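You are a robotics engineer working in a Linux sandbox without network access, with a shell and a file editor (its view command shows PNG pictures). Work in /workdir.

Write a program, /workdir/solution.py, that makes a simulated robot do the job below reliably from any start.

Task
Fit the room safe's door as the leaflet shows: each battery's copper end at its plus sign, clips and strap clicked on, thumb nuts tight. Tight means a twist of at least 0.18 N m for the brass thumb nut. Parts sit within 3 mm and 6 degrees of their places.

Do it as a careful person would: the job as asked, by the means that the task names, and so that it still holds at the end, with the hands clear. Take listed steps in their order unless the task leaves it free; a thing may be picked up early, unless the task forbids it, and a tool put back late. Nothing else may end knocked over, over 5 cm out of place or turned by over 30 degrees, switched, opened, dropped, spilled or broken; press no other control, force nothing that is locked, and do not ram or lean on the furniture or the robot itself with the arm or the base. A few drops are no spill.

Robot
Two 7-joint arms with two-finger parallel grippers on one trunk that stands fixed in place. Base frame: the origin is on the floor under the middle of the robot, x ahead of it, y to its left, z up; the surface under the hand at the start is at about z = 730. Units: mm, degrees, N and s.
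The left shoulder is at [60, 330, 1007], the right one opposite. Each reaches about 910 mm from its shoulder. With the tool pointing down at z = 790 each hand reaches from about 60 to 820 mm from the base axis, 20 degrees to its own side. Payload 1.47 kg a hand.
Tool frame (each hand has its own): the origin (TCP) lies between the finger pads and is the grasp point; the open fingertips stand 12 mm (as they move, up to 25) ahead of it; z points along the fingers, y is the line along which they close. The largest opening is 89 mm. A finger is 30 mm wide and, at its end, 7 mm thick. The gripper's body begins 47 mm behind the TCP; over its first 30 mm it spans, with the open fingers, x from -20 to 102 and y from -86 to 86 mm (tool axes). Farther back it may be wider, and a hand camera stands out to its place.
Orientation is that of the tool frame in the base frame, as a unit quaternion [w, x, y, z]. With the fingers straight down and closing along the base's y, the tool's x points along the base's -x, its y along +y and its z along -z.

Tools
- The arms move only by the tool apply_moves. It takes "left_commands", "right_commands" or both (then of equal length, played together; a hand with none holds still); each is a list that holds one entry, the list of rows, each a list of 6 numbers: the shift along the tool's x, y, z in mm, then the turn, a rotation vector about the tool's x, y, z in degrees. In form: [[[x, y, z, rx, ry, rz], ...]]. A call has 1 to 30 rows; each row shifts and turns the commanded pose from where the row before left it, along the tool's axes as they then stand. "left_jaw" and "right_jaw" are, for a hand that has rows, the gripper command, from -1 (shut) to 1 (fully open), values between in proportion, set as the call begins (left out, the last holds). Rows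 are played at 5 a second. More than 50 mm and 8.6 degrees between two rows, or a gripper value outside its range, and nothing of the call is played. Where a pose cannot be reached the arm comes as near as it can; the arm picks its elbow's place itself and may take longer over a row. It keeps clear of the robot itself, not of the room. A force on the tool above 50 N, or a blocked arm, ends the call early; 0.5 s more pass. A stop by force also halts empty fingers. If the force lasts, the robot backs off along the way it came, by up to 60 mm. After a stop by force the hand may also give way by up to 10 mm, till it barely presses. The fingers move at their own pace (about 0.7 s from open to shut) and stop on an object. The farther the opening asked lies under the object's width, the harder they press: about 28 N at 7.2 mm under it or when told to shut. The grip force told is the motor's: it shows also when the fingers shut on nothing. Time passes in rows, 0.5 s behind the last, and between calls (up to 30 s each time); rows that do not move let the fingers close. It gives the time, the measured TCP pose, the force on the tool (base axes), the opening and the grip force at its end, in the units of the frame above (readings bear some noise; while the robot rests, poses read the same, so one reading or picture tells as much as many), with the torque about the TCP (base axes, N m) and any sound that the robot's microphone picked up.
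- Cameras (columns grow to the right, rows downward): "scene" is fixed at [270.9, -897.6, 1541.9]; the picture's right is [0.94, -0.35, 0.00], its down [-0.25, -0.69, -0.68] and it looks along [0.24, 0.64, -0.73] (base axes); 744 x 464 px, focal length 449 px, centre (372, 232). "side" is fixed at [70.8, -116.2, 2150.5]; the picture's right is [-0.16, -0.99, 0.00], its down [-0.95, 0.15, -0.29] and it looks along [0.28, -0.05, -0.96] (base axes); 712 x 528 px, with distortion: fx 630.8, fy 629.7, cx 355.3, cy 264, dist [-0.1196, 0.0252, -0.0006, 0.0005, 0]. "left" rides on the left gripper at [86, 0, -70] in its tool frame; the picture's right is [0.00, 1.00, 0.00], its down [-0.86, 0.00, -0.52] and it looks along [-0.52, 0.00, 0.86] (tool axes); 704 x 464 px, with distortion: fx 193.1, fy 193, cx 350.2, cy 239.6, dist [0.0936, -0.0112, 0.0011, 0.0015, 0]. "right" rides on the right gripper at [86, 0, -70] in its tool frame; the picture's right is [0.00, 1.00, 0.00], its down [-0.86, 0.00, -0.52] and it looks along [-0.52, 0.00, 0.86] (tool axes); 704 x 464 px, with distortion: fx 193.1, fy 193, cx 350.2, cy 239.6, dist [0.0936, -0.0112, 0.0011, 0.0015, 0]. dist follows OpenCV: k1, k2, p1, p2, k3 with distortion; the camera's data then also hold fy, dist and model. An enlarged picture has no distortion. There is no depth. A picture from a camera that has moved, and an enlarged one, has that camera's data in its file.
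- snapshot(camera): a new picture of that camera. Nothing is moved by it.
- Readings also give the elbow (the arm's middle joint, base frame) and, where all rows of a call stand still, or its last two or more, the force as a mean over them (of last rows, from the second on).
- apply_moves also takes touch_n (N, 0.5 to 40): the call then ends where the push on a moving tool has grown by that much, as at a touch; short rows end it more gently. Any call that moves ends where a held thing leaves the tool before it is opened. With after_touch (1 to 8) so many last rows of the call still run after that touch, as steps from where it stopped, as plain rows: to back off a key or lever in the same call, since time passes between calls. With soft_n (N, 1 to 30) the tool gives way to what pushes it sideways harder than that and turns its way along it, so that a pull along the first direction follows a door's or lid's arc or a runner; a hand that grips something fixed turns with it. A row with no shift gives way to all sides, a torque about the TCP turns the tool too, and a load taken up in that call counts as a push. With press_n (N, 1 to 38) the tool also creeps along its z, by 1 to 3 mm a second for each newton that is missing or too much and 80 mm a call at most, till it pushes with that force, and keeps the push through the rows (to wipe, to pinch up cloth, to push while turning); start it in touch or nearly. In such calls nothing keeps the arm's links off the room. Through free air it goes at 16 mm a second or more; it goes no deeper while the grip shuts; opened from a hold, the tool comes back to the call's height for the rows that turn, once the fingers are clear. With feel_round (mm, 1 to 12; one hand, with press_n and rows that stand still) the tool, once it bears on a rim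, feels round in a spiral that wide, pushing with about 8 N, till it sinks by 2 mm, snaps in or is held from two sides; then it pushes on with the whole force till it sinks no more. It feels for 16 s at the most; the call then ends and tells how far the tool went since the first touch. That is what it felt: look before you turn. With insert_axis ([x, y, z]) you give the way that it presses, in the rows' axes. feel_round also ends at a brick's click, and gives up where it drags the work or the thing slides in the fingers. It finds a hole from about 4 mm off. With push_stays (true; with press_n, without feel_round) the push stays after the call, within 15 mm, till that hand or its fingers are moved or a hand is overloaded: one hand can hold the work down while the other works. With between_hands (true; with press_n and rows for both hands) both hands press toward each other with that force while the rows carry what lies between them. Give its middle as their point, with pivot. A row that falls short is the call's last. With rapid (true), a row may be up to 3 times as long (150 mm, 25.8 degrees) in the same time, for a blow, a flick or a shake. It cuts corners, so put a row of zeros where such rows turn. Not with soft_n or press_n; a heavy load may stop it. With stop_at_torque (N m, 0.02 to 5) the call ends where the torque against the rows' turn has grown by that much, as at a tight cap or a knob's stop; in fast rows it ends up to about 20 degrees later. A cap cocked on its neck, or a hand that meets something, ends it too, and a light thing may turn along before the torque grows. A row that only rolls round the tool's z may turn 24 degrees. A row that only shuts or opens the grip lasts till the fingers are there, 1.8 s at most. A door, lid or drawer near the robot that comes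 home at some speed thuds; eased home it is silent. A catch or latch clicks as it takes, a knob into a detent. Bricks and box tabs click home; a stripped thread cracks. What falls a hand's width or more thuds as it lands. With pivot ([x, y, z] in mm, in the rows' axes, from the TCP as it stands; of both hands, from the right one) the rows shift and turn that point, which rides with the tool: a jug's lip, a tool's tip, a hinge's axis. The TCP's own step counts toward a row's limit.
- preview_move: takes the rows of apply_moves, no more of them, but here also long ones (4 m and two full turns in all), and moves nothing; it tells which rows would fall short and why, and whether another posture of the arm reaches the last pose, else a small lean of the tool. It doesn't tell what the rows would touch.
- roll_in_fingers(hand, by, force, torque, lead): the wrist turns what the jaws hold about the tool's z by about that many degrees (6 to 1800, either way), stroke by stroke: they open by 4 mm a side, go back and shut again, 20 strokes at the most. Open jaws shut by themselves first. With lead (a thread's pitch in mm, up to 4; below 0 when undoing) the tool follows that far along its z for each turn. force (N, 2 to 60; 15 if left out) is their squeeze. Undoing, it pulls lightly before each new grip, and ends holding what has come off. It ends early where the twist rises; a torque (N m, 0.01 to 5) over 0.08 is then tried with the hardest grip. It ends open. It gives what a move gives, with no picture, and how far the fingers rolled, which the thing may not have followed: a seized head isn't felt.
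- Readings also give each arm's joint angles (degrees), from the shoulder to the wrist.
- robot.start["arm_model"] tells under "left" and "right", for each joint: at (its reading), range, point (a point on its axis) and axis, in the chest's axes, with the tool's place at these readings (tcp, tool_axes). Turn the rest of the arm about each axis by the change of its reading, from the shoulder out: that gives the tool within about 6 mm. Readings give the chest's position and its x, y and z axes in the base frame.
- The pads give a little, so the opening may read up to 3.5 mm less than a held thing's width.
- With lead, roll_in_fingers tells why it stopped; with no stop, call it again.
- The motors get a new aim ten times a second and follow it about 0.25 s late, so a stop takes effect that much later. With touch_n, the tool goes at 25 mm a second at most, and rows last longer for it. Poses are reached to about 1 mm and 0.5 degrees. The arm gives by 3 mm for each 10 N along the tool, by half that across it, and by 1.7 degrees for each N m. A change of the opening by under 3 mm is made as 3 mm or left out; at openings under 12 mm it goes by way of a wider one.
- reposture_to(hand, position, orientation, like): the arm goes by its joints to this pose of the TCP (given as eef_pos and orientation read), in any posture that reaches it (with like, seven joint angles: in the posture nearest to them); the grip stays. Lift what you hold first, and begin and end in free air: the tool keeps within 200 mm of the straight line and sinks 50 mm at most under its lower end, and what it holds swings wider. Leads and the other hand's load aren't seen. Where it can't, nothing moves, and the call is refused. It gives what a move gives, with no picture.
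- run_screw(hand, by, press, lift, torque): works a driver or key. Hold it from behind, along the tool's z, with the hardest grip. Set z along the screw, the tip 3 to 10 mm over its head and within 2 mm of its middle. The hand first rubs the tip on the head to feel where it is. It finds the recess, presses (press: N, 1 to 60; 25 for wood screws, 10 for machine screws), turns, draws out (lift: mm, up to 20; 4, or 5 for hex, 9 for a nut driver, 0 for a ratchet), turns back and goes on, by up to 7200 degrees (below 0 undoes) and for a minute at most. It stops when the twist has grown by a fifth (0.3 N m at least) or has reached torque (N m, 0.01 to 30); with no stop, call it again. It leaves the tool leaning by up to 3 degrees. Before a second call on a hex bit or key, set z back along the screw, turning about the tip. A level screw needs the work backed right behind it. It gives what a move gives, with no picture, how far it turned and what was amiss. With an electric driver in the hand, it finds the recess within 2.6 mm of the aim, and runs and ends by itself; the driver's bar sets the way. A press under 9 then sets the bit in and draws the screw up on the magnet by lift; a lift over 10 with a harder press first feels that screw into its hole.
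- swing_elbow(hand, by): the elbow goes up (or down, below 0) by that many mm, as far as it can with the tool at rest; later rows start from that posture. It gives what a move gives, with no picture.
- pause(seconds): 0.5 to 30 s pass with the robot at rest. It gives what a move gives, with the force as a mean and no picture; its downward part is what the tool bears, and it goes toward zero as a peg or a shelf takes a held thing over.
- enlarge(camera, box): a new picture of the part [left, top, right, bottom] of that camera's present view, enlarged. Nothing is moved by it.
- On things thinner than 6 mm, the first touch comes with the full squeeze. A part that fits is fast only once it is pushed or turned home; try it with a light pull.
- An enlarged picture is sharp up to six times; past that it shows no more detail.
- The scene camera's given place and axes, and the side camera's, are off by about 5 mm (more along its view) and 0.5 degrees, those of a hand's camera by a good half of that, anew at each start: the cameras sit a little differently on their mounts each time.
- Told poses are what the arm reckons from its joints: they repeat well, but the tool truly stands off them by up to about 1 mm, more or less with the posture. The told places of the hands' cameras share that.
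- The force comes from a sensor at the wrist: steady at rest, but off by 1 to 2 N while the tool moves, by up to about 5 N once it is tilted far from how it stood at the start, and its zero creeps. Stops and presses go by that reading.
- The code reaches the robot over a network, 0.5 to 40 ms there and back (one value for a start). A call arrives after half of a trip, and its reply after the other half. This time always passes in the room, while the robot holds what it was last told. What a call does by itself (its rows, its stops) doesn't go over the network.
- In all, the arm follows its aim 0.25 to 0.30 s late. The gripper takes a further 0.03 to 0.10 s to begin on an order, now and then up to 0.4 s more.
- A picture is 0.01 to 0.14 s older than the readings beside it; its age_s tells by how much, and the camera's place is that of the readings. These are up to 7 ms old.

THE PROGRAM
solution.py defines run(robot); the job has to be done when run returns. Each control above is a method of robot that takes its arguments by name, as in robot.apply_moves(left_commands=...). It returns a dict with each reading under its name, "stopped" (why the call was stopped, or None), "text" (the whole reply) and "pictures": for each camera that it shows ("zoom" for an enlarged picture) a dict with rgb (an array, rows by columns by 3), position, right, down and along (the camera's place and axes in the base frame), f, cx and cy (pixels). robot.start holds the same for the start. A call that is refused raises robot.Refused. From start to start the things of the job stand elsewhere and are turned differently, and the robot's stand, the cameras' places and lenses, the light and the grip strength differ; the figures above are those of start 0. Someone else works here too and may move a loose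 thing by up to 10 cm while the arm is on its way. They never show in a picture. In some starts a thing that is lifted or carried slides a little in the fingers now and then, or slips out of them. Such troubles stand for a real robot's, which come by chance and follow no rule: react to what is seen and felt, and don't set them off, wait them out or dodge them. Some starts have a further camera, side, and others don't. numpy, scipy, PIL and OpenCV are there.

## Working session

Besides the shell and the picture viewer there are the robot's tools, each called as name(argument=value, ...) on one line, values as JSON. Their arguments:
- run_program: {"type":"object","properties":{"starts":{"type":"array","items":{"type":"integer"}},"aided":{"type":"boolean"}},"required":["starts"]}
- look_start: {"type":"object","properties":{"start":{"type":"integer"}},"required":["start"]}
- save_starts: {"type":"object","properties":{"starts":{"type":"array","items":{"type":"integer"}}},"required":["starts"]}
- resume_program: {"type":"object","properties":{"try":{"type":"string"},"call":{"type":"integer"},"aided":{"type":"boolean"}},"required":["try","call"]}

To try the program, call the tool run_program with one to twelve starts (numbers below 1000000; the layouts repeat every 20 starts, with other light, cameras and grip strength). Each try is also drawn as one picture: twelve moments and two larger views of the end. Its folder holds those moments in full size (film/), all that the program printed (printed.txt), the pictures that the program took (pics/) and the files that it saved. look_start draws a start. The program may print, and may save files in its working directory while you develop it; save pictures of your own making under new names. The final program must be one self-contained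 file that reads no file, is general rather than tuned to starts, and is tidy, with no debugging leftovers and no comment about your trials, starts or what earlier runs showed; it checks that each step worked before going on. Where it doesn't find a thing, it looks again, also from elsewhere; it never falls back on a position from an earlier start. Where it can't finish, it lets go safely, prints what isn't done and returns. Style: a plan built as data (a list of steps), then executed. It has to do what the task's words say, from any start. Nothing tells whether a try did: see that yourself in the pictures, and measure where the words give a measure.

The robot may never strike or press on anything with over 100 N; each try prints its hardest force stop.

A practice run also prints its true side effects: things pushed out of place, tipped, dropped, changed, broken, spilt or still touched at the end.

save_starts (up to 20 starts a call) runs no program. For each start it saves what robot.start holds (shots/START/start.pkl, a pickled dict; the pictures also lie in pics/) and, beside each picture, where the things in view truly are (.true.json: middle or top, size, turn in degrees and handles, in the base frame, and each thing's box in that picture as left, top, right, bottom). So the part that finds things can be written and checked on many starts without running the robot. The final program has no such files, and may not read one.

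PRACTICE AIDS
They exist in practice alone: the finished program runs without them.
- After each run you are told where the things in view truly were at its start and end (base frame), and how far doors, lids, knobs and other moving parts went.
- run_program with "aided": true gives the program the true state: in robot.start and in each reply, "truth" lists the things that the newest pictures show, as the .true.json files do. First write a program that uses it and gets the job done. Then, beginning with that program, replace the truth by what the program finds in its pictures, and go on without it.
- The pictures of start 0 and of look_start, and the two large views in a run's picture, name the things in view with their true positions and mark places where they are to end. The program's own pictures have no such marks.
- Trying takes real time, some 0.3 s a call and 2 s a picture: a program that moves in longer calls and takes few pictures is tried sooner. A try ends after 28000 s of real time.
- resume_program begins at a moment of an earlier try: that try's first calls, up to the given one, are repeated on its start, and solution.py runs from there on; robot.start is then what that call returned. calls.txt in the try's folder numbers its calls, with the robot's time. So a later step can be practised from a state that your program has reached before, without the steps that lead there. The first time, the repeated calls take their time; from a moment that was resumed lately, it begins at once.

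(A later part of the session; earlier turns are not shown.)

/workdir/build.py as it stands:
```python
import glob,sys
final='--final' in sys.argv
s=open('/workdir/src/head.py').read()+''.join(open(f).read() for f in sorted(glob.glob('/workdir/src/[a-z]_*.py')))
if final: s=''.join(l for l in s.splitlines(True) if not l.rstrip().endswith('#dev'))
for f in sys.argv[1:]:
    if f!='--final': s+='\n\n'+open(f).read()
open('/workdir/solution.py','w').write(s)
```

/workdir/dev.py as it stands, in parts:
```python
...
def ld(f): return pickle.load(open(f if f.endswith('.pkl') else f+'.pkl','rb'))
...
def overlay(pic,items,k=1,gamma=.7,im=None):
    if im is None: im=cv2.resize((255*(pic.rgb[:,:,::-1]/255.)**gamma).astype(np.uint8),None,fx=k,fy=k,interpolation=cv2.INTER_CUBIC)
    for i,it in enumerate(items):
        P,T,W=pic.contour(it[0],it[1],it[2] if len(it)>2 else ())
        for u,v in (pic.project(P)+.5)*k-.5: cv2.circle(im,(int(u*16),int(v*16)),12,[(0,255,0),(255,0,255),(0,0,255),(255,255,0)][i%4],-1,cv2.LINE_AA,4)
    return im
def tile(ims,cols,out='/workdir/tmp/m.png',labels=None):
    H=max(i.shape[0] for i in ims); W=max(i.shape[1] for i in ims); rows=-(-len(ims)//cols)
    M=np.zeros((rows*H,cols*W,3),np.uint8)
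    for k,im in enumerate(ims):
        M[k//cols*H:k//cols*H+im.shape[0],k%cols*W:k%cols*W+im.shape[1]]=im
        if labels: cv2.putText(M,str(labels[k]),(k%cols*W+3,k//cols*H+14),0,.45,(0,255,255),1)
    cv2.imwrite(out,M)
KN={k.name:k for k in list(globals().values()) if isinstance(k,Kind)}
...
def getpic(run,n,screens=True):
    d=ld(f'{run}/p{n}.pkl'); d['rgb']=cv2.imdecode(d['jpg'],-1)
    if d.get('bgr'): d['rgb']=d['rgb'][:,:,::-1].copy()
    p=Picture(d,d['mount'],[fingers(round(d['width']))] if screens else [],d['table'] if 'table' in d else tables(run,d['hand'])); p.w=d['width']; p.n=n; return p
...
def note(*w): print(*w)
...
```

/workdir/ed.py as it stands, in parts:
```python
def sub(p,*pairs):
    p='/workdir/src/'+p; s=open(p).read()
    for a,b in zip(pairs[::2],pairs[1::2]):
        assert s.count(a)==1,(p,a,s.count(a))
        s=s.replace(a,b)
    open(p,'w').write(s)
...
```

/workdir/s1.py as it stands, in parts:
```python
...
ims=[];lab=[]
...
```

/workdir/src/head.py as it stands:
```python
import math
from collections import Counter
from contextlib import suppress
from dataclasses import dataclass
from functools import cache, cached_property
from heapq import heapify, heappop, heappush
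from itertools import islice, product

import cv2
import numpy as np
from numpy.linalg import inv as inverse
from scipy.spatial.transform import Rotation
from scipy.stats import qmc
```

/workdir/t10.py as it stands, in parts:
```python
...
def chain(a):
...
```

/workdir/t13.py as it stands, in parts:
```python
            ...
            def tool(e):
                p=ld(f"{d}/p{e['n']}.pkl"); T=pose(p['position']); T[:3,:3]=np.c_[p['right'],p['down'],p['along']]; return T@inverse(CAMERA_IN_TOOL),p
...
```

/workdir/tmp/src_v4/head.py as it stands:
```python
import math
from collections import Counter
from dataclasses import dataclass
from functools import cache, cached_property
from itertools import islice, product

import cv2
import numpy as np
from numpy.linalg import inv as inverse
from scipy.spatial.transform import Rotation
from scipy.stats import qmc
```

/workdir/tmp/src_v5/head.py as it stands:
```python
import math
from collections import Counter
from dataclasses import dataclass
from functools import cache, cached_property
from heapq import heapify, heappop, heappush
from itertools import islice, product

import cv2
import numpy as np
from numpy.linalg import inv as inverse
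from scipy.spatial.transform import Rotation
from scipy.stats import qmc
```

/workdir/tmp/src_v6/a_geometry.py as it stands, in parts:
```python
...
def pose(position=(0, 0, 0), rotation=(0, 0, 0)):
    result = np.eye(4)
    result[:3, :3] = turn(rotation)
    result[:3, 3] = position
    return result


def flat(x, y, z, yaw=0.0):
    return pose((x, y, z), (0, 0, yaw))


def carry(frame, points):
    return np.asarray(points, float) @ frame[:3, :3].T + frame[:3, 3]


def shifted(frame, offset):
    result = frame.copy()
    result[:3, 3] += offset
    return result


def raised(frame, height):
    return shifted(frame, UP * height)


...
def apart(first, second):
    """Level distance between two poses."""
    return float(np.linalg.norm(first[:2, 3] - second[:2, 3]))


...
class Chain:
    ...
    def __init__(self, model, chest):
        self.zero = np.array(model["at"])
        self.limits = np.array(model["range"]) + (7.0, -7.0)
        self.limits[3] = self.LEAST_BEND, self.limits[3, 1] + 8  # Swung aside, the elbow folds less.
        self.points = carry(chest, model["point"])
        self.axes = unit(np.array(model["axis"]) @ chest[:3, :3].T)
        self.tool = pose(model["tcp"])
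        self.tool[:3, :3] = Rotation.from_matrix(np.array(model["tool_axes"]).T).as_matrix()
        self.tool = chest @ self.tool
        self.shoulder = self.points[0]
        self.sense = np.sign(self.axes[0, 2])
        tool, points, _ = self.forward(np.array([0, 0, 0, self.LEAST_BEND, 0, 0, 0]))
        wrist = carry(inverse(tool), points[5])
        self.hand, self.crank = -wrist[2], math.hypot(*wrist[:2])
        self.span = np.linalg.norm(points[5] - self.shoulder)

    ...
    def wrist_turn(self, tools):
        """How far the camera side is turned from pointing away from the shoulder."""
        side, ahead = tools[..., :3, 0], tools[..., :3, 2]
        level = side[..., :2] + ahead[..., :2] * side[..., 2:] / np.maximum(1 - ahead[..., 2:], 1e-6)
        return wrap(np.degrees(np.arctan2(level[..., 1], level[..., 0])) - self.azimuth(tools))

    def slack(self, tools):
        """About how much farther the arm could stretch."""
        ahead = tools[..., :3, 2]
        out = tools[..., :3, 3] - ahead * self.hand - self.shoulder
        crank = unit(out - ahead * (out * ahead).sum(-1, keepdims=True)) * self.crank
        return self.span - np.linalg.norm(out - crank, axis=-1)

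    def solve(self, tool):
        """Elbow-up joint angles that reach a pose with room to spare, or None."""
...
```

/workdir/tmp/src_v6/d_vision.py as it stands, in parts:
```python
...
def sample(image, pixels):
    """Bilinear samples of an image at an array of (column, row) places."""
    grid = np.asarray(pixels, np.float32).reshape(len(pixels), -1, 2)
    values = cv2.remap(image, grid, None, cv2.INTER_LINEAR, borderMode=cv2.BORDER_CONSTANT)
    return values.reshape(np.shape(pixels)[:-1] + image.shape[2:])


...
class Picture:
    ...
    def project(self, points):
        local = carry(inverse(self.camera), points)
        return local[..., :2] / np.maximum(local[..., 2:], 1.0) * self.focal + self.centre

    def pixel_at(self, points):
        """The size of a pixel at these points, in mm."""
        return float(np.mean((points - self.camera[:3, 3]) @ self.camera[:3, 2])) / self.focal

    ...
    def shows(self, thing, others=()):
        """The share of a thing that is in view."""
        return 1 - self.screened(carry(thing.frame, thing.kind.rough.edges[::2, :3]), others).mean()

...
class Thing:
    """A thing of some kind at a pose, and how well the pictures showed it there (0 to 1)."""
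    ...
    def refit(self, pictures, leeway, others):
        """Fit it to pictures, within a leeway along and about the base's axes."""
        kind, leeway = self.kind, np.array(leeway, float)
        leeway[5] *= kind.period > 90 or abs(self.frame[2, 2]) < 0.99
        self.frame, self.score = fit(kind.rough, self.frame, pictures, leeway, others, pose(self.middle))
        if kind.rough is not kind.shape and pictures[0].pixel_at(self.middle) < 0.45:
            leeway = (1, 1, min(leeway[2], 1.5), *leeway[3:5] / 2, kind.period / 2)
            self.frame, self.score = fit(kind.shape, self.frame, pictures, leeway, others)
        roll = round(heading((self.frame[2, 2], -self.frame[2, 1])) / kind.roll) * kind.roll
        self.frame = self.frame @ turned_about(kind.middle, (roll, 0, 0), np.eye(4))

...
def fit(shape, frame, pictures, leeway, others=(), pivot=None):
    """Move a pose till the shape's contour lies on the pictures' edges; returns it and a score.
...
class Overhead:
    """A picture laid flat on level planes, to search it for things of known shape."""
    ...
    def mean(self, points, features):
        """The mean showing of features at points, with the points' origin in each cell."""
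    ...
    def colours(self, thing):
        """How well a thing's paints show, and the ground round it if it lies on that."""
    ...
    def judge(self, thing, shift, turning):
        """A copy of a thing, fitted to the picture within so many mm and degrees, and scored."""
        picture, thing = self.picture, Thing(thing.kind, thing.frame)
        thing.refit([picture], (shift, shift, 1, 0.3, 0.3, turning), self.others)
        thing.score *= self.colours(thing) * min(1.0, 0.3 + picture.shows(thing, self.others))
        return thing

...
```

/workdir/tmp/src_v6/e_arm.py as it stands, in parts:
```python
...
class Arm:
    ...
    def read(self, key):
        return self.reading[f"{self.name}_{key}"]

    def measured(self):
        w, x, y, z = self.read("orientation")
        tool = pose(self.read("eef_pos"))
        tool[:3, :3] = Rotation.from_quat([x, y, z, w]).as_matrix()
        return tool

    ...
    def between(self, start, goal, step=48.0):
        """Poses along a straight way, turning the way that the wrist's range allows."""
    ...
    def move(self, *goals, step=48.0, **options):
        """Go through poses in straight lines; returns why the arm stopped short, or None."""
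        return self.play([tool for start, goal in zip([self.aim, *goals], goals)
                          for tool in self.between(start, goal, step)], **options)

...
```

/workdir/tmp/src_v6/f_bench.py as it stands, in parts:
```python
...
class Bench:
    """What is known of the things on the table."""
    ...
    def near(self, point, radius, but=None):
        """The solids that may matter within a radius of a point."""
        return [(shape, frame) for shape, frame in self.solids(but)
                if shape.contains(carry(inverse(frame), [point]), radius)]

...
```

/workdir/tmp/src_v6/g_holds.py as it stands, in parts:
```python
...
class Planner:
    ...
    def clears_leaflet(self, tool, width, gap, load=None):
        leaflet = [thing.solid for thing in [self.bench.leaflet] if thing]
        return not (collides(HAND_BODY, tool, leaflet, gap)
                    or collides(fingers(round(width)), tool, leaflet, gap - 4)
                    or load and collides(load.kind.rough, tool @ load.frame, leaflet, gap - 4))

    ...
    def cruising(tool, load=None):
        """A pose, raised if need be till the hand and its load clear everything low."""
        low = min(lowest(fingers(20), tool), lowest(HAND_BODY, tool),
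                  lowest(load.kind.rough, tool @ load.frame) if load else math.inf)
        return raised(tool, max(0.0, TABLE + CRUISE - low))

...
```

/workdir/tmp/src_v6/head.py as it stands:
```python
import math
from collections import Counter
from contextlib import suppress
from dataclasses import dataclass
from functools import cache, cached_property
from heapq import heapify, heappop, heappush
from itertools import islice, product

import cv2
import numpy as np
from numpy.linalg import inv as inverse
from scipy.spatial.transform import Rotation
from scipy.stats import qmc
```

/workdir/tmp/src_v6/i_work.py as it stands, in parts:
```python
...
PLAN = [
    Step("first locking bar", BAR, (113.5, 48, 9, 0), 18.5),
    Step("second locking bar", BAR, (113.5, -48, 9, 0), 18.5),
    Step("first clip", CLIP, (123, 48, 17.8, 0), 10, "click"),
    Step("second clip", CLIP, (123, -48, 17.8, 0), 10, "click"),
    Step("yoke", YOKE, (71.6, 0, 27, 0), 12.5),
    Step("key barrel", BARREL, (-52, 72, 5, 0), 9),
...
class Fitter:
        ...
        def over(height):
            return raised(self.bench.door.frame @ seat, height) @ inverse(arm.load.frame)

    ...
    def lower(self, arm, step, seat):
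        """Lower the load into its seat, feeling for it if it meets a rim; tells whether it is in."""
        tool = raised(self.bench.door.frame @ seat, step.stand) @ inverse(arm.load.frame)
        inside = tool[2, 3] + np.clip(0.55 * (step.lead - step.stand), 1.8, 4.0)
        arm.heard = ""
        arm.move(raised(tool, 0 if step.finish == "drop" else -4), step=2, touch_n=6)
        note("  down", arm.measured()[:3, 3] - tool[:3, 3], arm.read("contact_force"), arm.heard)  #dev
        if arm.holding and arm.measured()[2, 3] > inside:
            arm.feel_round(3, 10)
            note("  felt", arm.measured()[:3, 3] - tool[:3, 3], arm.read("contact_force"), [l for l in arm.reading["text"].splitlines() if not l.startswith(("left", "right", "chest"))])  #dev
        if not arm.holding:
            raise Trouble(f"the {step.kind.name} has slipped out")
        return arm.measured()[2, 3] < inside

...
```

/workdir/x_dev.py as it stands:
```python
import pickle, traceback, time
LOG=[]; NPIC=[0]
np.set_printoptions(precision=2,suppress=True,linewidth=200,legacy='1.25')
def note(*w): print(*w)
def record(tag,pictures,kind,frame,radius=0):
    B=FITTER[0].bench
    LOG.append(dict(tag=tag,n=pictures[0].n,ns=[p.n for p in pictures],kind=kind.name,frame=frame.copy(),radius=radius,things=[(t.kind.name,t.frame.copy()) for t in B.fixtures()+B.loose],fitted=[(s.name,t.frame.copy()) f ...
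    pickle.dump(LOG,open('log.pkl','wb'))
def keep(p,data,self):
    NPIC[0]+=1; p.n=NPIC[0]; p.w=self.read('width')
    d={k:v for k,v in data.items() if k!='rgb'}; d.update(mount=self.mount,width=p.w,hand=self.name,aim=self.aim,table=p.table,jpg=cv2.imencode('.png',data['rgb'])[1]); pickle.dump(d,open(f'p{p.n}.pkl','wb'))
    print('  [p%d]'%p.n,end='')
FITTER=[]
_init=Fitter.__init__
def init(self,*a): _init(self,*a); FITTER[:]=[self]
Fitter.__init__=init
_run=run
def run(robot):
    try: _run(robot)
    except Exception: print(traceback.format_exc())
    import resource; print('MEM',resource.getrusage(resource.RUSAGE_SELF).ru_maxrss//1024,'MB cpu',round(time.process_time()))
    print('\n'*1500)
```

```bash
cd /workdir && cat dn.py; python dn.py 015 017 018 019 2>&1 | cut -c1-220 | tail -70
```

```text
import sys,re,glob
# down statistics by step
import numpy as np,collections
S=collections.defaultdict(list)
for r in sys.argv[1:]:
  for d in sorted(glob.glob(f'runs/{r}_start*')):
    L=[re.sub(r'\s*\[p\d+\]','',l.rstrip()).strip() for l in open(d+'/printed.txt')]; raw=open(d+'/printed.txt').read().split('\n'); step=''
    for i,l in enumerate(L):
        if l.startswith('STEP'): step=' '.join(l.split()[1:-1]).replace('first ','').replace('second ',''); step=re.sub(r' \d','',step)
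        if l.startswith('down'):
            v=[float(x) for x in re.findall(r'-?\d+\.?\d*',l)][:3]; nx=L[i+1]
            S[step].append(v)
            if nx.startswith('felt'): print(d[5:],step,v,nx[:26],re.findall(r'touch: (\[[^]]*\])',nx),'|',raw[i-3][:42],raw[i-2][:40],raw[i-1])
for k,v in S.items(): v=np.array(v); print(k,len(v),'z med %.1f'%np.median(v[:,2]),np.sort(v[:,2]).round(1)[[0,1,-4,-3,-2,-1]])
015_start0 motor [0.15, 0.52, 1.92] felt [ 0.75  1.32 -1.18] [ ['[0.2, 0.8, -2.9]'] |   [p50]  load 0.66 0.66 [0.05 0.03 0.08] [   door 0.73 [-0.34  0.14  0.35] [ 0.   -   line 1.2
015_start11 battery strap [0.5, -0.15, 2.33] felt [-3.4   1.95  2.43] [ ['[-3.4, 2.3, 0.3]'] |   [p87]  load 0.75 0.77 [0.   0.13 0.06] [   door 0.77 [-0.21 -0.42 -0.51] [ 0.11     line 1.64
015_start13 motor [0.72, 0.19, 2.46] felt [0.72 0.99 1.76] [-1. ['[0.3, 1.1, -0.4]'] |   [p50]  load 0.69 0.71 [ 0.1  -0.09  0.     door 0.67 [-0.05  0.11 -0.13] [-0.05 -   line 0.52
015_start13 battery [-0.27, -0.0, 2.0] felt [0.23 0.1  1.9 ] [-4. ['[0.5, 0.3, -0.1]'] |   [p80]  load 0.78 0.84 [-0.15  0.57  1.83   door 0.79 [-0.46  0.12  0.76] [-0.05 -   line 1.2
015_start13 battery strap [0.59, 1.18, 12.38] felt [-1.21 -0.42  4.48] [ ['[-2.2, -0.6, -2.5]'] |   [p94]  load 0.78 0.85 [-0.05  0.23  0.82   door 0.8 [ 0.35  0.2  -0.32] [-0.02 -0   line 1.84
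015_start7 locking bar [-0.29, -0.78, 2.78] felt [ 4.31 -3.48 -0.62] [ ['[3.6, -3.1, -3.0]'] |   [p23]  load 0.59 0.59 [-0.02 -0.    0.02   door 0.77 [ 0.2  -0.05 -0.05] [-0.01     line 0.82
017_start14 locking bar [0.09, 0.06, 8.6] felt [-0.91 -1.34  0.5 ] [ ['[-0.9, -1.3, -7.8]'] |   [p15]  load 0.63 0.63 0.68 0 [0. 0. 0.]    door 0.83 [ 0.29 -0.28 -0.25] [-0.03 -   line 0.99
017_start14 locking bar [0.11, -0.34, 8.13] felt [-2.29  0.26  0.73] [ ['[-2.7, 0.9, -0.4]'] |   [p20]  load 0.58 0.6 0.59 0 [0. 0. 0.] [   door 0.8 [-0.67  0.26 -0.22] [-0.03 -0   line 0.54
017_start15 locking bar [0.1, -0.1, 9.71] felt [ 0.7  -0.9   2.21] [ ['[-0.4, -0.2, -6.8]'] |   [p20]  load 0.68 0.7 0.79 0 [ 0. -0.  0.   door 0.79 [ 0.23  0.16 -0.48] [-0.06     line 0.83
017_start15 locking bar [0.63, 0.35, 10.04] felt [ 0.33 -0.95  2.04] [ ['[-0.8, -1.1, -7.5]'] |   [p25]  load 0.64 0.64 0.68 0 [ 0. -0.  0   door 0.79 [0.43 0.54 0.05] [-0.05  0.0   line 0.73
017_start15 motor [-0.74, -0.27, 6.82] felt [0.06 1.83 2.02] [0.5 ['[-0.3, 1.3, 0.2]'] |   [p50]  load 0.62 0.63 0.71 0 [-0.  0. -0   door 0.78 [-0.3  -0.43 -0.82] [ 0.02 -   line 0.57
017_start8 yoke [0.52, -0.63, 12.96] felt [ 1.42 -2.03  6.66] [ ['[0.8, -1.5, -5.7]'] |   [p41]  load 0.85 0.85 0.85 0 [-0.  0.  0   door 0.84 [ 0.05  0.22 -0.02] [ 0.02     line 0.52
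017_start8 yoke [0.79, -0.11, 13.29] felt [ 0.79 -1.51  6.89] [ ['[-0.1, -1.2, -5.6]'] |   [p51]  load 0.82 0.82 0.82 0 [0. 0. 0.]    door 0.84 [-0.16 -0.11 -0.18] [ 0.02     line 0.56
017_start8 yoke [0.88, -0.07, 9.6] felt [-1.42 -1.67 -0.6 ] [ ['[-2.7, -1.5, -9.6]'] |   [p53]  load 0.55 0.66 0.81 0 [ 0. -0.  0   door 0.84 [-0.31  0.1  -0.09] [ 0.02     line 0.71
017_start8 battery strap [0.12, -0.04, 6.57] felt [ 0.02 -2.04  0.07] [ ['[-0.4, -2.0, 0.3]'] |   [p109]  load 0.76 0.83 0.85 0 [-0.  0.     door 0.78 [0.33 0.21 0.35] [-0.04 -0.0   line 0.48
017_start9 battery strap [0.28, -0.57, 7.61] felt [-1.82 -0.07 -0.59] [ ['[-2.2, 0.4, -8.2]'] |   [p85]  load 0.72 0.72 0.73 0 [0. 0. 0.]    door 0.73 [-0.09 -0.07 -0.04] [0.1  0.   line 1.22
019_start10 locking bar [0.01, -0.13, 7.46] felt [-5.99 -2.53 -0.04] [ ['[-6.2, -2.0, 0.1]'] |   [p25]  load 0.43 0.44 0.52 0 [ 0. -0.  0   door 0.76 [0.34 0.03 0.14] [0.07 0.08    line 1.27
019_start10 yoke [-0.09, -1.06, 12.16] felt [ 0.31 -0.86 -0.94] [ ['[-0.6, 0.1, -13.3]'] |   [p46]  load 0.8 0.82 0.83 0 [0. 0. 0.] [   door 0.79 [-0.27 -0.24 -0.27] [-0.04     line 0.75
019_start7 locking bar [-0.21, -1.06, 8.41] felt [-0.31  2.74  1.71] [ ['[-0.4, 2.9, -5.4]'] |   [p15]  load 0.41 0.41 0.53 0 [0. 0. 0.]    door 0.77 [-0.56 -0.39 -0.28] [0.01 0.   line 0.74
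locking bar 34 z med 0.7 [-2.3 -0.4  8.4  8.6  9.7 10. ]
clip 28 z med 1.5 [0.6 0.8 1.8 2.4 2.7 2.9]
yoke 17 z med 0.8 [-0.3  0.   9.6 12.2 13.  13.3]
key barrel 16 z med 0.4 [-3.7 -0.1  0.9  1.1  1.1  1.8]
motor 14 z med 0.4 [-0.   0.   1.3  1.9  2.5  6.8]
small gear 15 z med 0.5 [-0.3  0.1  0.7  0.8  1.2  1.2]
large gear 12 z med -0.1 [-0.7 -0.6  0.   0.2  0.7  1.1]
circuit board 12 z med 0.1 [-0.4 -0.2  0.3  0.3  0.5  0.6]
battery 48 z med 0.1 [-0.7 -0.6  1.8  1.9  2.   2.2]
battery strap 17 z med 1.3 [-0.2  0.3  2.3  6.6  7.6 12.4]
gear bridge 15 z med 0.8 [0.2 0.2 1.  1.1 1.1 1.4]
thumb nut 27 z med 0.4 [-0.4 -0.4  1.   1.1  1.1  1.2]
```

```bash
cd /workdir && cat s1.py; cat > t14.py <<'EOF'
from dev import *
run='runs/019_start6'
L=ld(run+'/log.pkl')
for e in L:
    if e['tag']=='search' and e['n'] in (15,17):
        B=Bench(Counter())
        for n,f in e['things']:
            t=Thing(KN[n],f)
            if n=='door': B.door=t
            elif n=='leaflet': B.leaflet=t
            elif n=='battery rack': B.rack=t
            else: B.loose.append(t)
        P=[getpic(run,n) for n in e['ns']]; ims=[]
        for p in P:
            items=[]
            for t in B.loose:
                others=B.near(t.middle,150,t)
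                if p.shows(t,others)>0.9:
                    o=Overhead(p,2,others); j=o.judge(t,5,6); t2=Thing(t.kind,t.frame); t2.refit([p],(5,5,1,.3,.3,6),others)
                    print(p.n,t.kind.name,'judge %.2f fit %.2f col %.2f px %.2f'%(j.score,t2.score,o.colours(j),p.pixel_at(t.middle)), {k:sample(o.tint,p.project(carry(j.frame,s))).mean(0) for k,s in t.kind.rough.paints.items()})
                    items.append((t.kind.shape,j.frame))
            ims.append(overlay(p,items))
        if e['n']==15: A=ims
        else: A+=ims
tile([cv2.resize(i,None,fx=.7,fy=.7,interpolation=cv2.INTER_AREA) for i in A],3)
EOF
OMP_NUM_THREADS=1 python t14.py; cat tmp/t3.out
```

```text
from dev import *
# show raw pictures: cols scale RUN/START:n,n,n ...
cols=int(sys.argv[1]); k=float(sys.argv[2])
ims=[];lab=[]
for a in sys.argv[3:]:
    r,ns=a.split(':'); run='runs/%s_start%s'%tuple(r.split('/'))
    for n in ns.split(','):
        p=getpic(run,int(n)); ims.append(cv2.resize(overlay(p,[]),None,fx=k,fy=k,interpolation=cv2.INTER_AREA)); lab.append(r+' p'+n)
tile(ims,cols,labels=lab)
15 strap judge 0.66 fit 0.66 col 1.00 px 0.92 {'white': array([-0.01,  0.07,  0.24], dtype=float32)}
15 battery judge 0.85 fit 0.85 col 1.00 px 0.71 {'teal': array([-1.27,  0.12, -0.31], dtype=float32), 'copper': array([ 0.42, -0.72, -0.83], dtype=float32)}
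15 key barrel judge 0.73 fit 0.73 col 1.00 px 0.68 {'brass': array([ 0.15, -0.45, -0.28], dtype=float32)}
15 battery judge 0.70 fit 0.70 col 1.00 px 0.99 {'teal': array([-0.85,  0.1 , -0.43], dtype=float32), 'copper': array([ 0.34, -0.68, -0.42], dtype=float32)}
15 small gear judge 0.51 fit 0.51 col 1.00 px 0.89 {'blue': array([-0.32,  0.41, -0.76], dtype=float32)}
15 large gear judge 0.09 fit 0.10 col 0.96 px 0.78 {'ivory': array([-0.  ,  0.01,  0.06], dtype=float32)}
15 motor judge 0.34 fit 0.68 col 0.50 px 1.02 {'steel': array([-0.04,  0.08, -0.21], dtype=float32), 'copper': array([ 0.31, -0.73, -1.22], dtype=float32)}
16 strap judge 0.65 fit 0.65 col 1.00 px 0.55 {'white': array([-0.01,  0.07,  0.22], dtype=float32)}
16 battery judge 0.71 fit 0.71 col 1.00 px 0.68 {'teal': array([-0.92,  0.11, -0.35], dtype=float32), 'copper': array([ 0.33, -0.64, -0.39], dtype=float32)}
16 small gear judge 0.41 fit 0.42 col 0.99 px 0.60 {'blue': array([-0.44,  0.53, -1.16], dtype=float32)}
16 large gear judge 0.08 fit 0.08 col 1.00 px 0.69 {'ivory': array([0.  , 0.01, 0.13], dtype=float32)}
17 small gear judge 0.23 fit 0.23 col 1.00 px 0.40 {'blue': array([-0.39,  0.42, -0.94], dtype=float32)}
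0 3.1 20.8 door 0.68 leaf 0.80 rack 0.63 [] err [2.14 2.37 2.44] low [('large gear', 0.61), ('locking bar', 0.64), ('motor', 0.64)]
1 2.4 21.3 door 0.67 leaf 0.74 rack 0.63 [] err [2.02 3.41 5.12] low [('locking bar', 0.44), ('motor', 0.55), ('locking bar', 0.67)]
2 2.4 21.3 door 0.72 leaf 0.84 rack 0.70 [] err [3.02 3.3  3.5 ] low [('large gear', 0.57), ('small gear', 0.61), ('locking bar', 0.64)]
3 2.4 22.4 door 0.68 leaf 0.74 rack 0.65 [] err [4.   4.21 4.41] low [('locking bar', np.float32(0.48)), ('motor', np.float32(0.5)), ('gear bridge', 0.56)]
```

View /workdir/tmp/m.png

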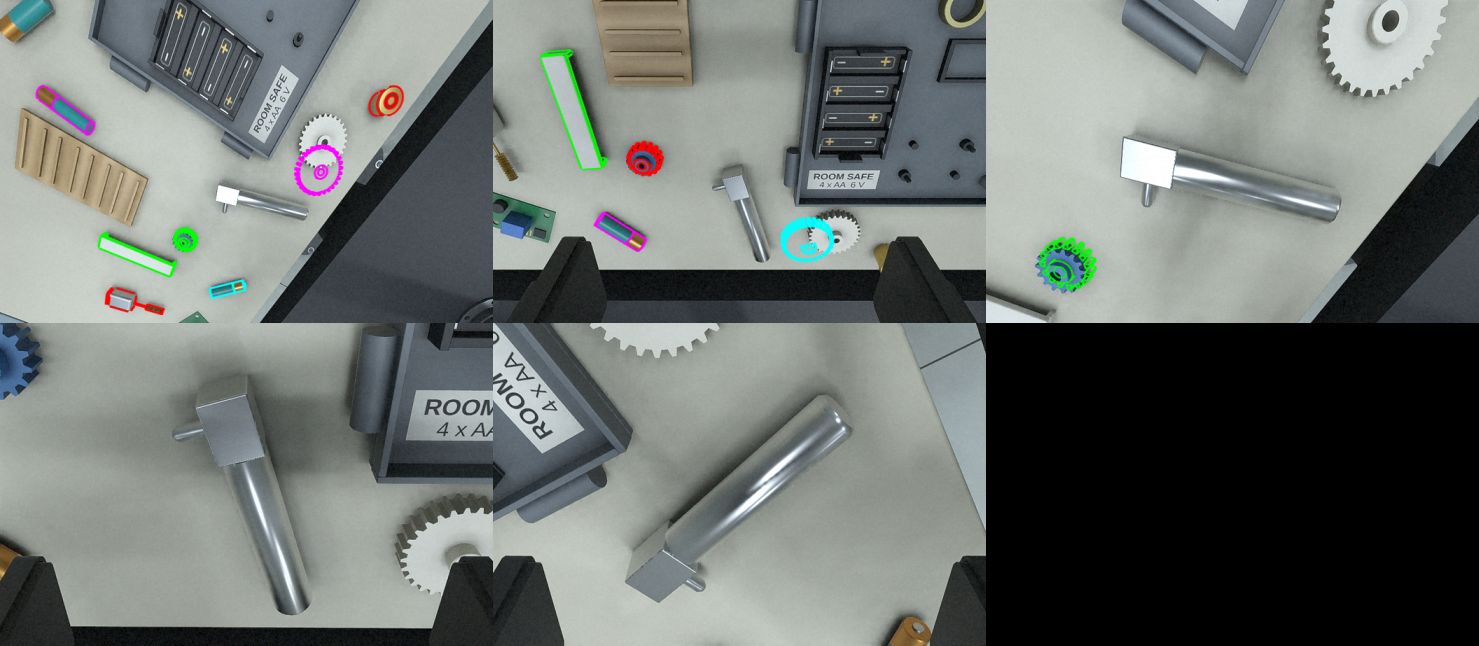

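```bash
cd /workdir && cat > t15.py <<'EOF'
from dev import *
import re
# gear fits from offset starts in recorded near pictures
rng=np.random.default_rng(0)
def refit(self,pictures,leeway,others,mode):
    kind, leeway = self.kind, np.array(leeway, float); l0=leeway.copy()
    leeway[5]=0; f0=self.frame
    self.frame, self.score = fit(kind.rough, self.frame, pictures, leeway, others, pose(self.middle))
    if mode<3: lw=((1,1),(2,2),(3,3))[mode]
    if mode==3: self.frame=f0; lw=l0[:2]
    self.frame, self.score = fit(kind.shape, self.frame, pictures, (*lw,min(leeway[2],1.5),*leeway[3:5]/2,kind.period/2), others)
R={m:[] for m in range(4)}
for run in sorted(glob.glob('runs/01[579]_start*')):
    for e in ld(run+'/log.pkl'):
        if e['tag']=='see' and 'gear' in e['kind'] and 'bridge' not in e['kind'] and e['frame'][2,2]>0.99:
            p=getpic(run,e['n'])
            for k in range(3):
                f=shifted(e['frame'],(*rng.uniform(-5,5,2),0))@flat(0,0,0,rng.uniform(0,30))
                for m in R:
                    t=Thing(KN[e['kind']],f); refit(t,[p],(7,7,.8,.3,.3,7),(),m); R[m].append((apart(t.frame,e['frame']),t.score,e['kind']=='small gear'))
for m,v in R.items():
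    v=np.array(v); print(m,len(v),'bad small',((v[:,0]>0.7)&(v[:,2]>0)).sum(),'bad large',((v[:,0]>0.7)&(v[:,2]==0)).sum(),'score',v[:,1].mean().round(3),np.sort(v[:,1])[:6])
EOF
OMP_NUM_THREADS=1 python t15.py; cat tmp/t3.out | cut -c1-150
```

```text
0 93 bad small 2 bad large 3 score 0.609 [0.11 0.11 0.13 0.13 0.19 0.52]
1 93 bad small 1 bad large 3 score 0.626 [0.12 0.13 0.13 0.14 0.53 0.53]
2 93 bad small 1 bad large 1 score 0.638 [0.13 0.15 0.54 0.54 0.54 0.58]
3 93 bad small 0 bad large 0 score 0.65 [0.54 0.54 0.54 0.59 0.59 0.59]
0 3.1 20.8 door 0.68 leaf 0.80 rack 0.63 [] err [2.14 2.37 2.44] low [('large gear', 0.61), ('locking bar', 0.64), ('motor', 0.64)]
1 2.4 21.3 door 0.67 leaf 0.74 rack 0.63 [] err [2.02 3.41 5.12] low [('locking bar', 0.44), ('motor', 0.55), ('locking bar', 0.67)]
2 2.4 21.3 door 0.72 leaf 0.84 rack 0.70 [] err [3.02 3.3  3.5 ] low [('large gear', 0.57), ('small gear', 0.61), ('locking bar', 0.64)]
3 2.4 22.4 door 0.68 leaf 0.74 rack 0.65 [] err [4.   4.21 4.41] low [('locking bar', np.float32(0.48)), ('motor', np.float32(0.5)), ('gear bridge', 0
yaw locking bar [  0.    -0.01 113.72] 118.0
4 2.7 26.0 door 0.68 leaf 0.80 rack 0.68 [] err [2.88 3.53 4.24] low [('large gear', 0.51), ('locking bar', 0.56), ('motor', 0.64)]
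```

```bash
cd /workdir && python - <<'EOF'
from ed import *
sub('d_vision.py',
'''        kind, leeway = self.kind, np.array(leeway, float)
''','''        kind, start, leeway = self.kind, self.frame, np.array(leeway, float)
''',
'''            leeway = (1, 1, min(leeway[2], 1.5), *leeway[3:5] / 2, kind.period / 2)
            self.frame, self.score = fit(kind.shape, self.frame, pictures, leeway, others)
''','''            rest = (min(leeway[2], 1.5), *leeway[3:5] / 2, kind.period / 2)
            self.frame, self.score = max((fit(kind.shape, frame, pictures, (*shift, *rest), others)
                                          for frame, shift in ((self.frame, (1, 1)), (start, leeway[:2]))),
                                         key=lambda result: result[1])
''')
sub('a_geometry.py',
'''  # Swung aside, the elbow folds less.
''','''  # Swung aside, the elbow folds less.
        self.limits[5, 0] = 12  # A straight wrist may flip over.
''')
sub('i_work.py',
'''        arm.move(raised(tool, 0 if step.finish == "drop" else -4), step=2, touch_n=6)
        note("  down", arm.measured()[:3, 3] - tool[:3, 3], arm.read("contact_force"), arm.heard)  #dev
''','''        bottom = raised(tool, 0 if step.finish == "drop" else -4)
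        arm.move(bottom, step=2, touch_n=6)
        note("  down", arm.measured()[:3, 3] - tool[:3, 3], arm.read("contact_force"), arm.heard)  #dev
        if arm.holding and arm.measured()[2, 3] > inside:
            arm.move(bottom, step=1.5, touch_n=11)
            note("  again", arm.measured()[:3, 3] - tool[:3, 3], arm.read("contact_force"), arm.heard)  #dev
''',
'''(113.5, 48, 9, 0)''','''(113.8, 48, 9, 0)''','''(113.5, -48, 9, 0)''','''(113.8, -48, 9, 0)''','(71.6, 0, 27, 0)','(71.8, 0, 27, 0)')
EOF
cat t7.py; cat t13.py; python t13.py 2>&1 | tail -30 | cut -c1-200
```

```text
from dev import *
import time
class R: pass
def make(i,things,fitted=()):
    r=R(); r.start=ld(f'shots/{i%20}/start.pkl'); f=Fitter(r,PLAN); B=f.bench
    for n,F in things:
        t=Thing(KN[n],F)
        if n=='door': B.door=t
        elif n=='leaflet': B.leaflet=t
        else:
            if n=='battery rack': B.rack=t
            else: B.loose.append(t)
            B.ground=cv2.convexHull(np.vstack([B.ground,footprint(t)]))
    for n,F in fitted:
        s=[s for s in PLAN if s.name==n][0]; B.fitted[s]=Thing(s.kind,F)
    f.plus={33:0,11:180,-11:0,-33:180}; return f
def shuffle(f,seed):
    r=np.random.default_rng(seed); B=f.bench; f.plus={k:180*int(r.integers(2)) for k in f.plus}
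    for t in B.loose:
        if t.frame[2,3]>733: continue
        for _ in range(200):
            F=flat(*(t.frame[:2,3]+r.uniform(-70,70,2)),730,r.uniform(0,360))
            if not collides(t.kind.rough,F,B.solids(t),10) and max(a.chain.slack(hand_pose(F[:3,3]+UP*30,0)) for a in f.arms)>-30 and F[0,3]>230: t.frame=F; break
if __name__=='__main__':
  Bs=ld('tmp/benches.pkl')
  for i in map(int,sys.argv[1:]) if sys.argv[1:] else range(20):
    f=make(i,Bs[i%20]); B=f.bench
    if i>=100: shuffle(f,i)
    P=f.planner; out=[]; t0=time.time()
    for a in f.arms: a.aim=a.berth
    def goto(a,T):
        try: w=P.route(a,T); a.aim=T; return '' if len(w)<=3 else '~'
        except Trouble: a.aim=T; return '!ROUTE'
    def do(m):
        r=goto(m.arm,P.cruising(backed(m.part.frame@m.hold.tool,28))); m.arm.aim=m.part.frame@m.hold.tool; m.arm.load=Thing(m.part.kind,inverse(m.hold.tool))
        r+=goto(m.arm,m.goal@m.hold.tool); m.arm.load=None; m.part.frame=m.goal
        return '%s%d/%d/%d%s'%(m.arm.name[0],m.cost,m.hold.lean,m.play,r)
    for s in PLAN:
        seat=raised(B.door.frame@f.seat_of(s),s.stand); parts=sorted((p for p in B.loose if p.kind is s.kind),key=lambda p:apart(p.frame,seat)); txt=s.kind.name.split()[-1]+':'; lean=LEAN_TO_FINISH[s.finish]; t=time.time()
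        m=P.choose(parts,seat,lean)
        if not m: out.append(txt+'NOFERRY%s%s'%(parts[0].middle[:2].round(),(inverse(B.leaflet.frame)@parts[0].frame)[:2,3].round())); B.loose.remove(parts[0]); continue
        for _ in range(3):
          if m and not m.to_seat:
            txt+='['+do(m)+'%s]'%(' SHORT%.0f'%m.hold.release.cost if m.hold.release.cost>1 else ''); p=m.part; p.frame=settled(p.kind,p.frame,m.hold.release.up); m=P.choose(parts,seat,lean)
        if not m or not m.to_seat: out.append(txt+'NODIRECT'); B.loose.remove(p); continue
        txt+=do(m)
        if s.finish=='screw' and not all(P.clears_leaflet(seat@flat(0,0,0,a)@m.hold.tool,40,8) for a in range(0,360,15)): txt+='!SWEEP'
        if time.time()-t>4: txt+='(%.0fs)'%(time.time()-t)
        out.append(txt); B.loose.remove(m.part); m.part.frame=raised(m.goal,-s.stand); B.fitted[s]=m.part
    print(i,'%.0fs'%(time.time()-t0),' '.join(out),flush=True)
from dev import *
import re
rows=[]
for d in sorted(glob.glob('runs/01[5789]_start*')):
    L=ld(d+'/log.pkl'); held=None
    for i,e in enumerate(L):
        if e['tag']=='held': held=e
        if e['tag']=='seated' and held and held['kind']==e['kind'] and L[i-1]['tag']=='door' and L[i-2]['tag']=='door' and L[i-3]['tag']=='load':
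            def tool(e):
                p=ld(f"{d}/p{e['n']}.pkl"); T=pose(p['position']); T[:3,:3]=np.c_[p['right'],p['down'],p['along']]; return T@inverse(CAMERA_IN_TOOL),p
            T,p=tool(e); kind=KN[e['kind']]; D=L[i-1]['frame']; D0=L[i-2]['frame']
            loc=inverse(D)@e['frame']; s=min((s for s in PLAN if s.kind is kind),key=lambda s:np.linalg.norm(loc[:2,3]-s.seat[:2]))
            off=e['frame'][:3,3]-carry(D,s.seat[:3]); o=T[:3,:3].T@off
            rows.append((d[5:],kind.name,p['hand'],o[0],o[1],off[2],carry(D0,s.seat[:3])[2]-s.seat[2]-730,held['frame'][2,3]-730,*(T[:3,:3].T@(carry(D,s.seat[:3])-carry(D0,s.seat[:3])))))
            held=None
A=np.array([r[3:] for r in rows]); K=np.array([r[1] for r in rows]); R=np.array([r[0] for r in rows])
print('kind n  mean(ox oy oz doorz heldz)  std')
for k in dict.fromkeys(K): m=K==k; print(k.ljust(14),m.sum(),A[m,:5].mean(0),A[m,:5].std(0))
for k in dict.fromkeys(R): m=(R==k)&np.isin(K,['locking bar','yoke','gear bridge','strap','circuit board']); print(k.ljust(14),m.sum(),A[m,:5].mean(0),A[m,0])
m=np.isin(K,['locking bar','yoke','gear bridge','circuit board'])&(abs(A[:,4])<2)
print(np.corrcoef(A[m,0],A[m,3]-A[m,4])[0,1],np.polyfit(A[m,3]-A[m,4],A[m,0],1)); print(A[:,5:].mean(0),A[:,5:].std(0))
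large gear     12 [ 0.33  0.07  0.18 -0.77 -0.06] [0.21 0.17 0.16 0.43 0.23]
circuit board  12 [ 0.05  0.04  0.13 -0.8  -0.48] [0.39 0.32 0.11 0.34 0.25]
battery        48 [ 0.14  0.05 -0.07 -0.65  1.23] [0.33 0.39 0.29 0.57 2.38]
strap          15 [ 0.02 -0.03  0.81 -0.8  -0.06] [0.34 0.06 0.36 0.65 0.26]
gear bridge    15 [ 0.54  0.16  0.91 -0.96 -0.09] [0.57 0.45 0.32 0.51 0.43]
thumb nut      27 [ 0.24 -0.    0.52 -0.78  0.3 ] [0.14 0.11 0.21 0.51 1.14]
015_start0     6 [ 0.24  0.04  0.61 -0.84 -0.18] [ 0.95 -0.05 -0.43 -0.04  0.39  0.59]
015_start11    6 [ 0.2   0.16  0.64 -0.85  0.02] [-0.49  0.64  0.08 -0.26  0.07  1.16]
015_start13    6 [ 0.09 -0.03  0.54 -0.74 -0.04] [ 0.76  0.26 -0.46  0.5   0.15 -0.71]
015_start7     6 [-0.19  0.45  0.43 -0.82 -0.39] [-0.32  0.03 -0.34  0.23 -0.81  0.1 ]
017_start1     4 [ 0.19  0.4   0.43 -0.63 -0.12] [ 0.52  0.18  0.44 -0.36]
017_start14    6 [ 0.08  0.07  0.5  -1.28 -0.39] [-0.02 -0.9   0.96 -0.51  0.13  0.84]
017_start15    6 [-0.17 -0.13  0.39 -1.56 -0.34] [-0.81 -0.14 -0.41  0.39 -0.   -0.04]
017_start2     6 [ 0.33  0.11  0.4  -1.59 -0.48] [ 0.13 -0.47  0.16  0.67  0.4   1.07]
017_start4     6 [ 0.39  0.11  0.43 -0.93 -0.27] [ 0.33  0.13  1.1  -0.36  0.17  0.97]
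017_start5     6 [ 0.04  0.24  0.29 -0.34 -0.09] [-0.34  0.58 -0.36 -0.08 -0.01  0.47]
017_start8     6 [ 0.27  0.26  0.39 -0.69 -0.07] [-0.04 -0.58  1.49 -0.12  0.05  0.8 ]
017_start9     6 [ 0.39 -0.14  0.34 -0.76 -0.07] [ 0.57  0.28  0.51  0.6  -0.76  1.11]
018_start0     2 [-0.01 -0.07  0.8  -0.59  0.01] [-0.15  0.14]
018_start1     2 [ 0.56  0.2   0.44 -1.05 -0.19] [0.21 0.91]
018_start2     4 [-0.16 -0.04  0.47 -1.25 -0.57] [-1.15 -0.16  0.61  0.06]
018_start3     2 [ 0.81  0.33  0.86 -0.11  0.61] [0.57 1.05]
019_start10    3 [ 0.57  0.5   0.18 -0.52  0.19] [0.13 0.89 0.68]
019_start4     2 [ 0.39  0.16  0.82 -1.3  -0.76] [0.6  0.17]
019_start5     1 [ 0.13  0.57  0.54 -0.28  0.08] [0.13]
019_start6     2 [ 0.51 -0.18 -0.77 -1.01 -0.22] [0.29 0.73]
019_start7     2 [ 0.49 -0.12  0.31 -0.63 -0.29] [0.86 0.12]
019_start9     1 [-0.36 -0.7   1.08 -0.67  0.28] [-0.36]
-0.07519177744435272 [-0.1   0.15]
[-0.08  0.02 -0.08] [0.44 0.48 0.22]
```

```bash
cd /workdir && OMP_NUM_THREADS=1 timeout 560 python t7.py > tmp/t7.out 2>&1; grep -c . tmp/t7.out; grep -o '[a-z]*:NO[A-Z]*\|!ROUTE\|!SWEEP\|SHORT[0-9]*\|Traceback' tmp/t7.out | sort | uniq -c; head -3 tmp/t7.out; cut -c1-130 tmp/t3.out | tail -17
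```

```text
20
      1 !ROUTE
      1 SHORT2
0 8s bar:r3/0/14 bar:r3/0/14 clip:r2/0/14 clip:r3/0/14 yoke:r38/10/14~ barrel:r0/0/14 motor:r4/0/14 gear:r0/0/14 gear:r0/0/14 board:r18/0/14 battery:r5/0/14 battery:r3/0/9 battery:[l25/0/9]r0/0/14 battery:[l26/0/14]r1/0/14 strap:[l14/0/14]r1/0/14 bridge:r0/0/14 nut:r0/0/14 nut:r6/0/14~
1 1s bar:r0/0/14 bar:r1/0/14 clip:r1/0/14 clip:r2/0/14 yoke:r2/0/14 barrel:r0/0/14 motor:r3/0/14 gear:l0/0/14 gear:r0/0/14 board:l3/0/14 battery:r2/0/14 battery:r2/0/14 battery:r4/0/14 battery:l13/0/5~ strap:r3/0/14 bridge:r2/0/14 nut:r0/0/14 nut:r0/0/14
2 1s bar:r4/0/14 bar:r4/0/14 clip:r3/0/14 clip:r4/0/14 yoke:r12/0/14~ barrel:r0/0/14 motor:r6/0/9 gear:r0/0/14 gear:r0/0/14 board:l1/0/14 battery:r1/0/14 battery:r3/0/14 battery:l2/0/14 battery:r13/0/9 strap:l6/0/14 bridge:r1/0/14 nut:r0/0/14 nut:r1/0/14
1 2.4 21.3 door 0.67 leaf 0.74 rack 0.63 [] err [2.02 3.41 5.12] low [('locking bar', 0.44), ('motor', 0.55), ('locking bar', 0.67
2 2.4 21.3 door 0.72 leaf 0.84 rack 0.70 [] err [3.02 3.3  3.5 ] low [('large gear', 0.57), ('small gear', 0.61), ('locking bar', 
3 2.4 22.4 door 0.68 leaf 0.74 rack 0.65 [] err [4.   4.21 4.41] low [('locking bar', np.float32(0.48)), ('motor', np.float32(0.5)
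yaw locking bar [  0.    -0.01 113.72] 118.0
4 2.7 26.0 door 0.68 leaf 0.80 rack 0.68 [] err [2.88 3.53 4.24] low [('large gear', 0.51), ('locking bar', 0.56), ('motor', 0.64)
5 2.9 25.5 door 0.73 leaf 0.81 rack 0.70 [] err [2.94 3.08 3.19] low [('large gear', 0.53), ('motor', 0.61), ('locking bar', 0.66)
6 2.7 22.8 door 0.72 leaf 0.82 rack 0.71 [] err [2.83 2.97 3.06] low [('large gear', 0.62), ('small gear', 0.68), ('motor', 0.68)]
7 2.9 23.0 door 0.71 leaf 0.67 rack 0.70 [] err [3.03 3.06 3.08] low [('large gear', 0.56), ('locking bar', 0.6), ('small gear', 0
yaw guide clip [ 0.    0.   42.62] -133.0
8 2.7 18.9 door 0.70 leaf 0.80 rack 0.63 [] err [3.1  3.11 3.16] low [('large gear', 0.56), ('locking bar', 0.59), ('gear bridge',
9 2.3 19.0 door 0.71 leaf 0.80 rack 0.68 [] err [2.24 2.66 2.75] low [('large gear', 0.55), ('locking bar', 0.59), ('small gear', 
yaw worm motor [ -0.01  -0.01 147.05] 153.0
10 2.3 18.7 door 0.70 leaf 0.81 rack 0.69 [] err [1.83 2.24 2.78] low [('motor', np.float32(0.49)), ('large gear', 0.55), ('small 
11 2.3 19.5 door 0.71 leaf 0.80 rack 0.67 [] err [3.12 3.13 3.39] low [('large gear', 0.62), ('locking bar', 0.66), ('small gear',
yaw worm motor [  -0.     -0.01 -150.54] -147.0
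12 2.4 20.7 door 0.70 leaf 0.82 rack 0.71 [] err [3.82 4.07 4.14] low [('motor', 0.63), ('small gear', 0.63), ('large gear', 0.68)
13 2.5 20.1 door 0.71 leaf 0.81 rack 0.68 [] err [3.28 3.69 4.25] low [('small gear', 0.55), ('large gear', 0.56), ('locking bar',
```

```bash
cd /workdir && grep '!ROUTE\|SHORT' tmp/t7.out; sleep 150; cut -c1-130 tmp/t3.out | tail -8; python build.py x_dev.py && python -c "import ast;ast.parse(open('solution.py').read())"
```

```text
7 5s bar:r2/0/14 bar:r2/0/14 clip:r2/0/14 clip:r3/0/14 yoke:r9/0/14 barrel:r4/0/14 motor:r31/10/14~ gear:r0/0/14 gear:r0/0/14 board:r3/0/14 battery:r0/0/14 battery:r2/0/14 battery:r7/0/9 battery:[l43/19/14 SHORT2]r1/0/14 strap:r8/0/14 bridge:r1/0/14 nut:r0/0/14 nut:[r30/10/14~]r0/0/14~
18 3s bar:r3/0/14 bar:r5/0/9 clip:r3/0/14 clip:r4/0/14 yoke:r1/0/14 barrel:r0/0/14 motor:r2/0/14 gear:l0/0/14 gear:r0/0/14 board:l1/0/14 battery:l2/0/14 battery:l2/0/14 battery:l4/0/9 battery:[l66/29/14!ROUTE]r5/0/9 strap:l1/0/14 bridge:r1/0/14 nut:r0/0/14 nut:r1/0/14~
12 2.4 20.7 door 0.70 leaf 0.82 rack 0.71 [] err [3.82 4.07 4.14] low [('motor', 0.63), ('small gear', 0.63), ('large gear', 0.68)
13 2.5 20.1 door 0.71 leaf 0.81 rack 0.68 [] err [3.28 3.69 4.25] low [('small gear', 0.55), ('large gear', 0.56), ('locking bar',
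14 2.3 19.4 door 0.69 leaf 0.83 rack 0.66 [] err [2.79 2.98 4.51] low [('small gear', 0.57), ('locking bar', 0.6), ('large gear', 
15 2.5 22.5 door 0.68 leaf 0.82 rack 0.71 [] err [3.57 3.63 4.04] low [('locking bar', 0.45), ('small gear', 0.61), ('large gear',
16 2.3 21.3 door 0.71 leaf 0.80 rack 0.68 [] err [3.01 3.32 3.36] low [('large gear', 0.64), ('small gear', 0.73), ('locking bar',
17 2.9 20.2 door 0.69 leaf 0.79 rack 0.70 [] err [3.07 3.52 4.34] low [('large gear', 0.39), ('locking bar', 0.58), ('small gear',
18 2.5 20.3 door 0.69 leaf 0.81 rack 0.69 [] err [2.42 2.8  4.86] low [('large gear', 0.42), ('small gear', 0.57), ('locking bar',
19 2.2 17.3 door 0.61 leaf 0.74 rack 0.66 [] err [3.36 3.36 4.75] low [('locking bar', 0.45), ('yoke', 0.56), ('motor', 0.6)]
```

```bash
cd /workdir && cat > t16.py <<'EOF'
import sys
src=open('t7.py').read().replace("except Trouble: a.aim=T; return '!ROUTE'","""except Trouble:
            first,last=P.cruising(a.aim,a.load),P.cruising(T,a.load); a.chain.limits[5,0]=-90
            for t in [first]+a.between(first,last,25): print(t[:3,3],a.chain.solve(t),round(float(a.chain.wrist_turn(t))),round(float(a.chain.slack(t))),P.clears_leaflet(t,60,0,a.load))
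            a.chain.limits[5,0]=12; a.aim=T; return '!ROUTE'""")
exec(src)
EOF
OMP_NUM_THREADS=1 python t16.py 18 | cut -c1-170
```

```text
[703.15 110.71 821.15] [ 18.22  36.74   0.    99.86  38.28  19.71 -58.35] -24 139 True
[695.62  88.58 821.15] [ 20.99  36.46   0.   101.31  34.32  16.2  -49.3 ] -19 143 True
[688.09  66.44 821.15] [ 23.45  36.41   0.   102.43  27.85  13.2  -37.95] -13 145 True
[680.56  44.31 821.15] [ 25.44  36.55   0.   103.17  18.08  10.98 -23.64] -7 145 True
[673.03  22.17 821.15] [ 26.9   36.88   0.   103.17   5.05   9.98  -6.48] -2 143 True
[665.5    0.04 821.15] [ 28.23  37.46   0.   102.05  -8.59  10.64  11.18] 4 139 True
[657.98 -22.1  821.15] [ 29.95  38.27   0.    99.95 -19.47  12.74  26.37] 9 133 True
[650.45 -44.24 821.15] [ 32.16  39.3    0.    97.29 -26.82  15.8   38.34] 14 126 True
[642.92 -66.37 821.15] [ 34.67  40.58   0.    94.19 -31.39  19.46  47.71] 20 117 True
[635.39 -88.51 821.15] [ 37.34  42.16   0.    90.64 -34.02  23.56  55.18] 25 106 True
[ 627.86 -110.64  821.15] [ 40.06  44.1    0.    86.55 -35.3   28.02  61.26] 31 93 True
[ 620.33 -132.78  821.15] [ 42.76  46.48   0.    81.76 -35.66  32.8   66.3 ] 36 79 True
[ 612.8  -154.92  821.15] [ 45.4   49.39   0.    76.1  -35.37  37.93  70.53] 41 64 True
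18 3s bar:r3/0/14 bar:r5/0/9 clip:r3/0/14 clip:r4/0/14 yoke:r1/0/14 barrel:r0/0/14 motor:r2/0/14 gear:l0/0/14 gear:r0/0/14 board:l1/0/14 battery:l2/0/14 battery:l2/0/14 b
```

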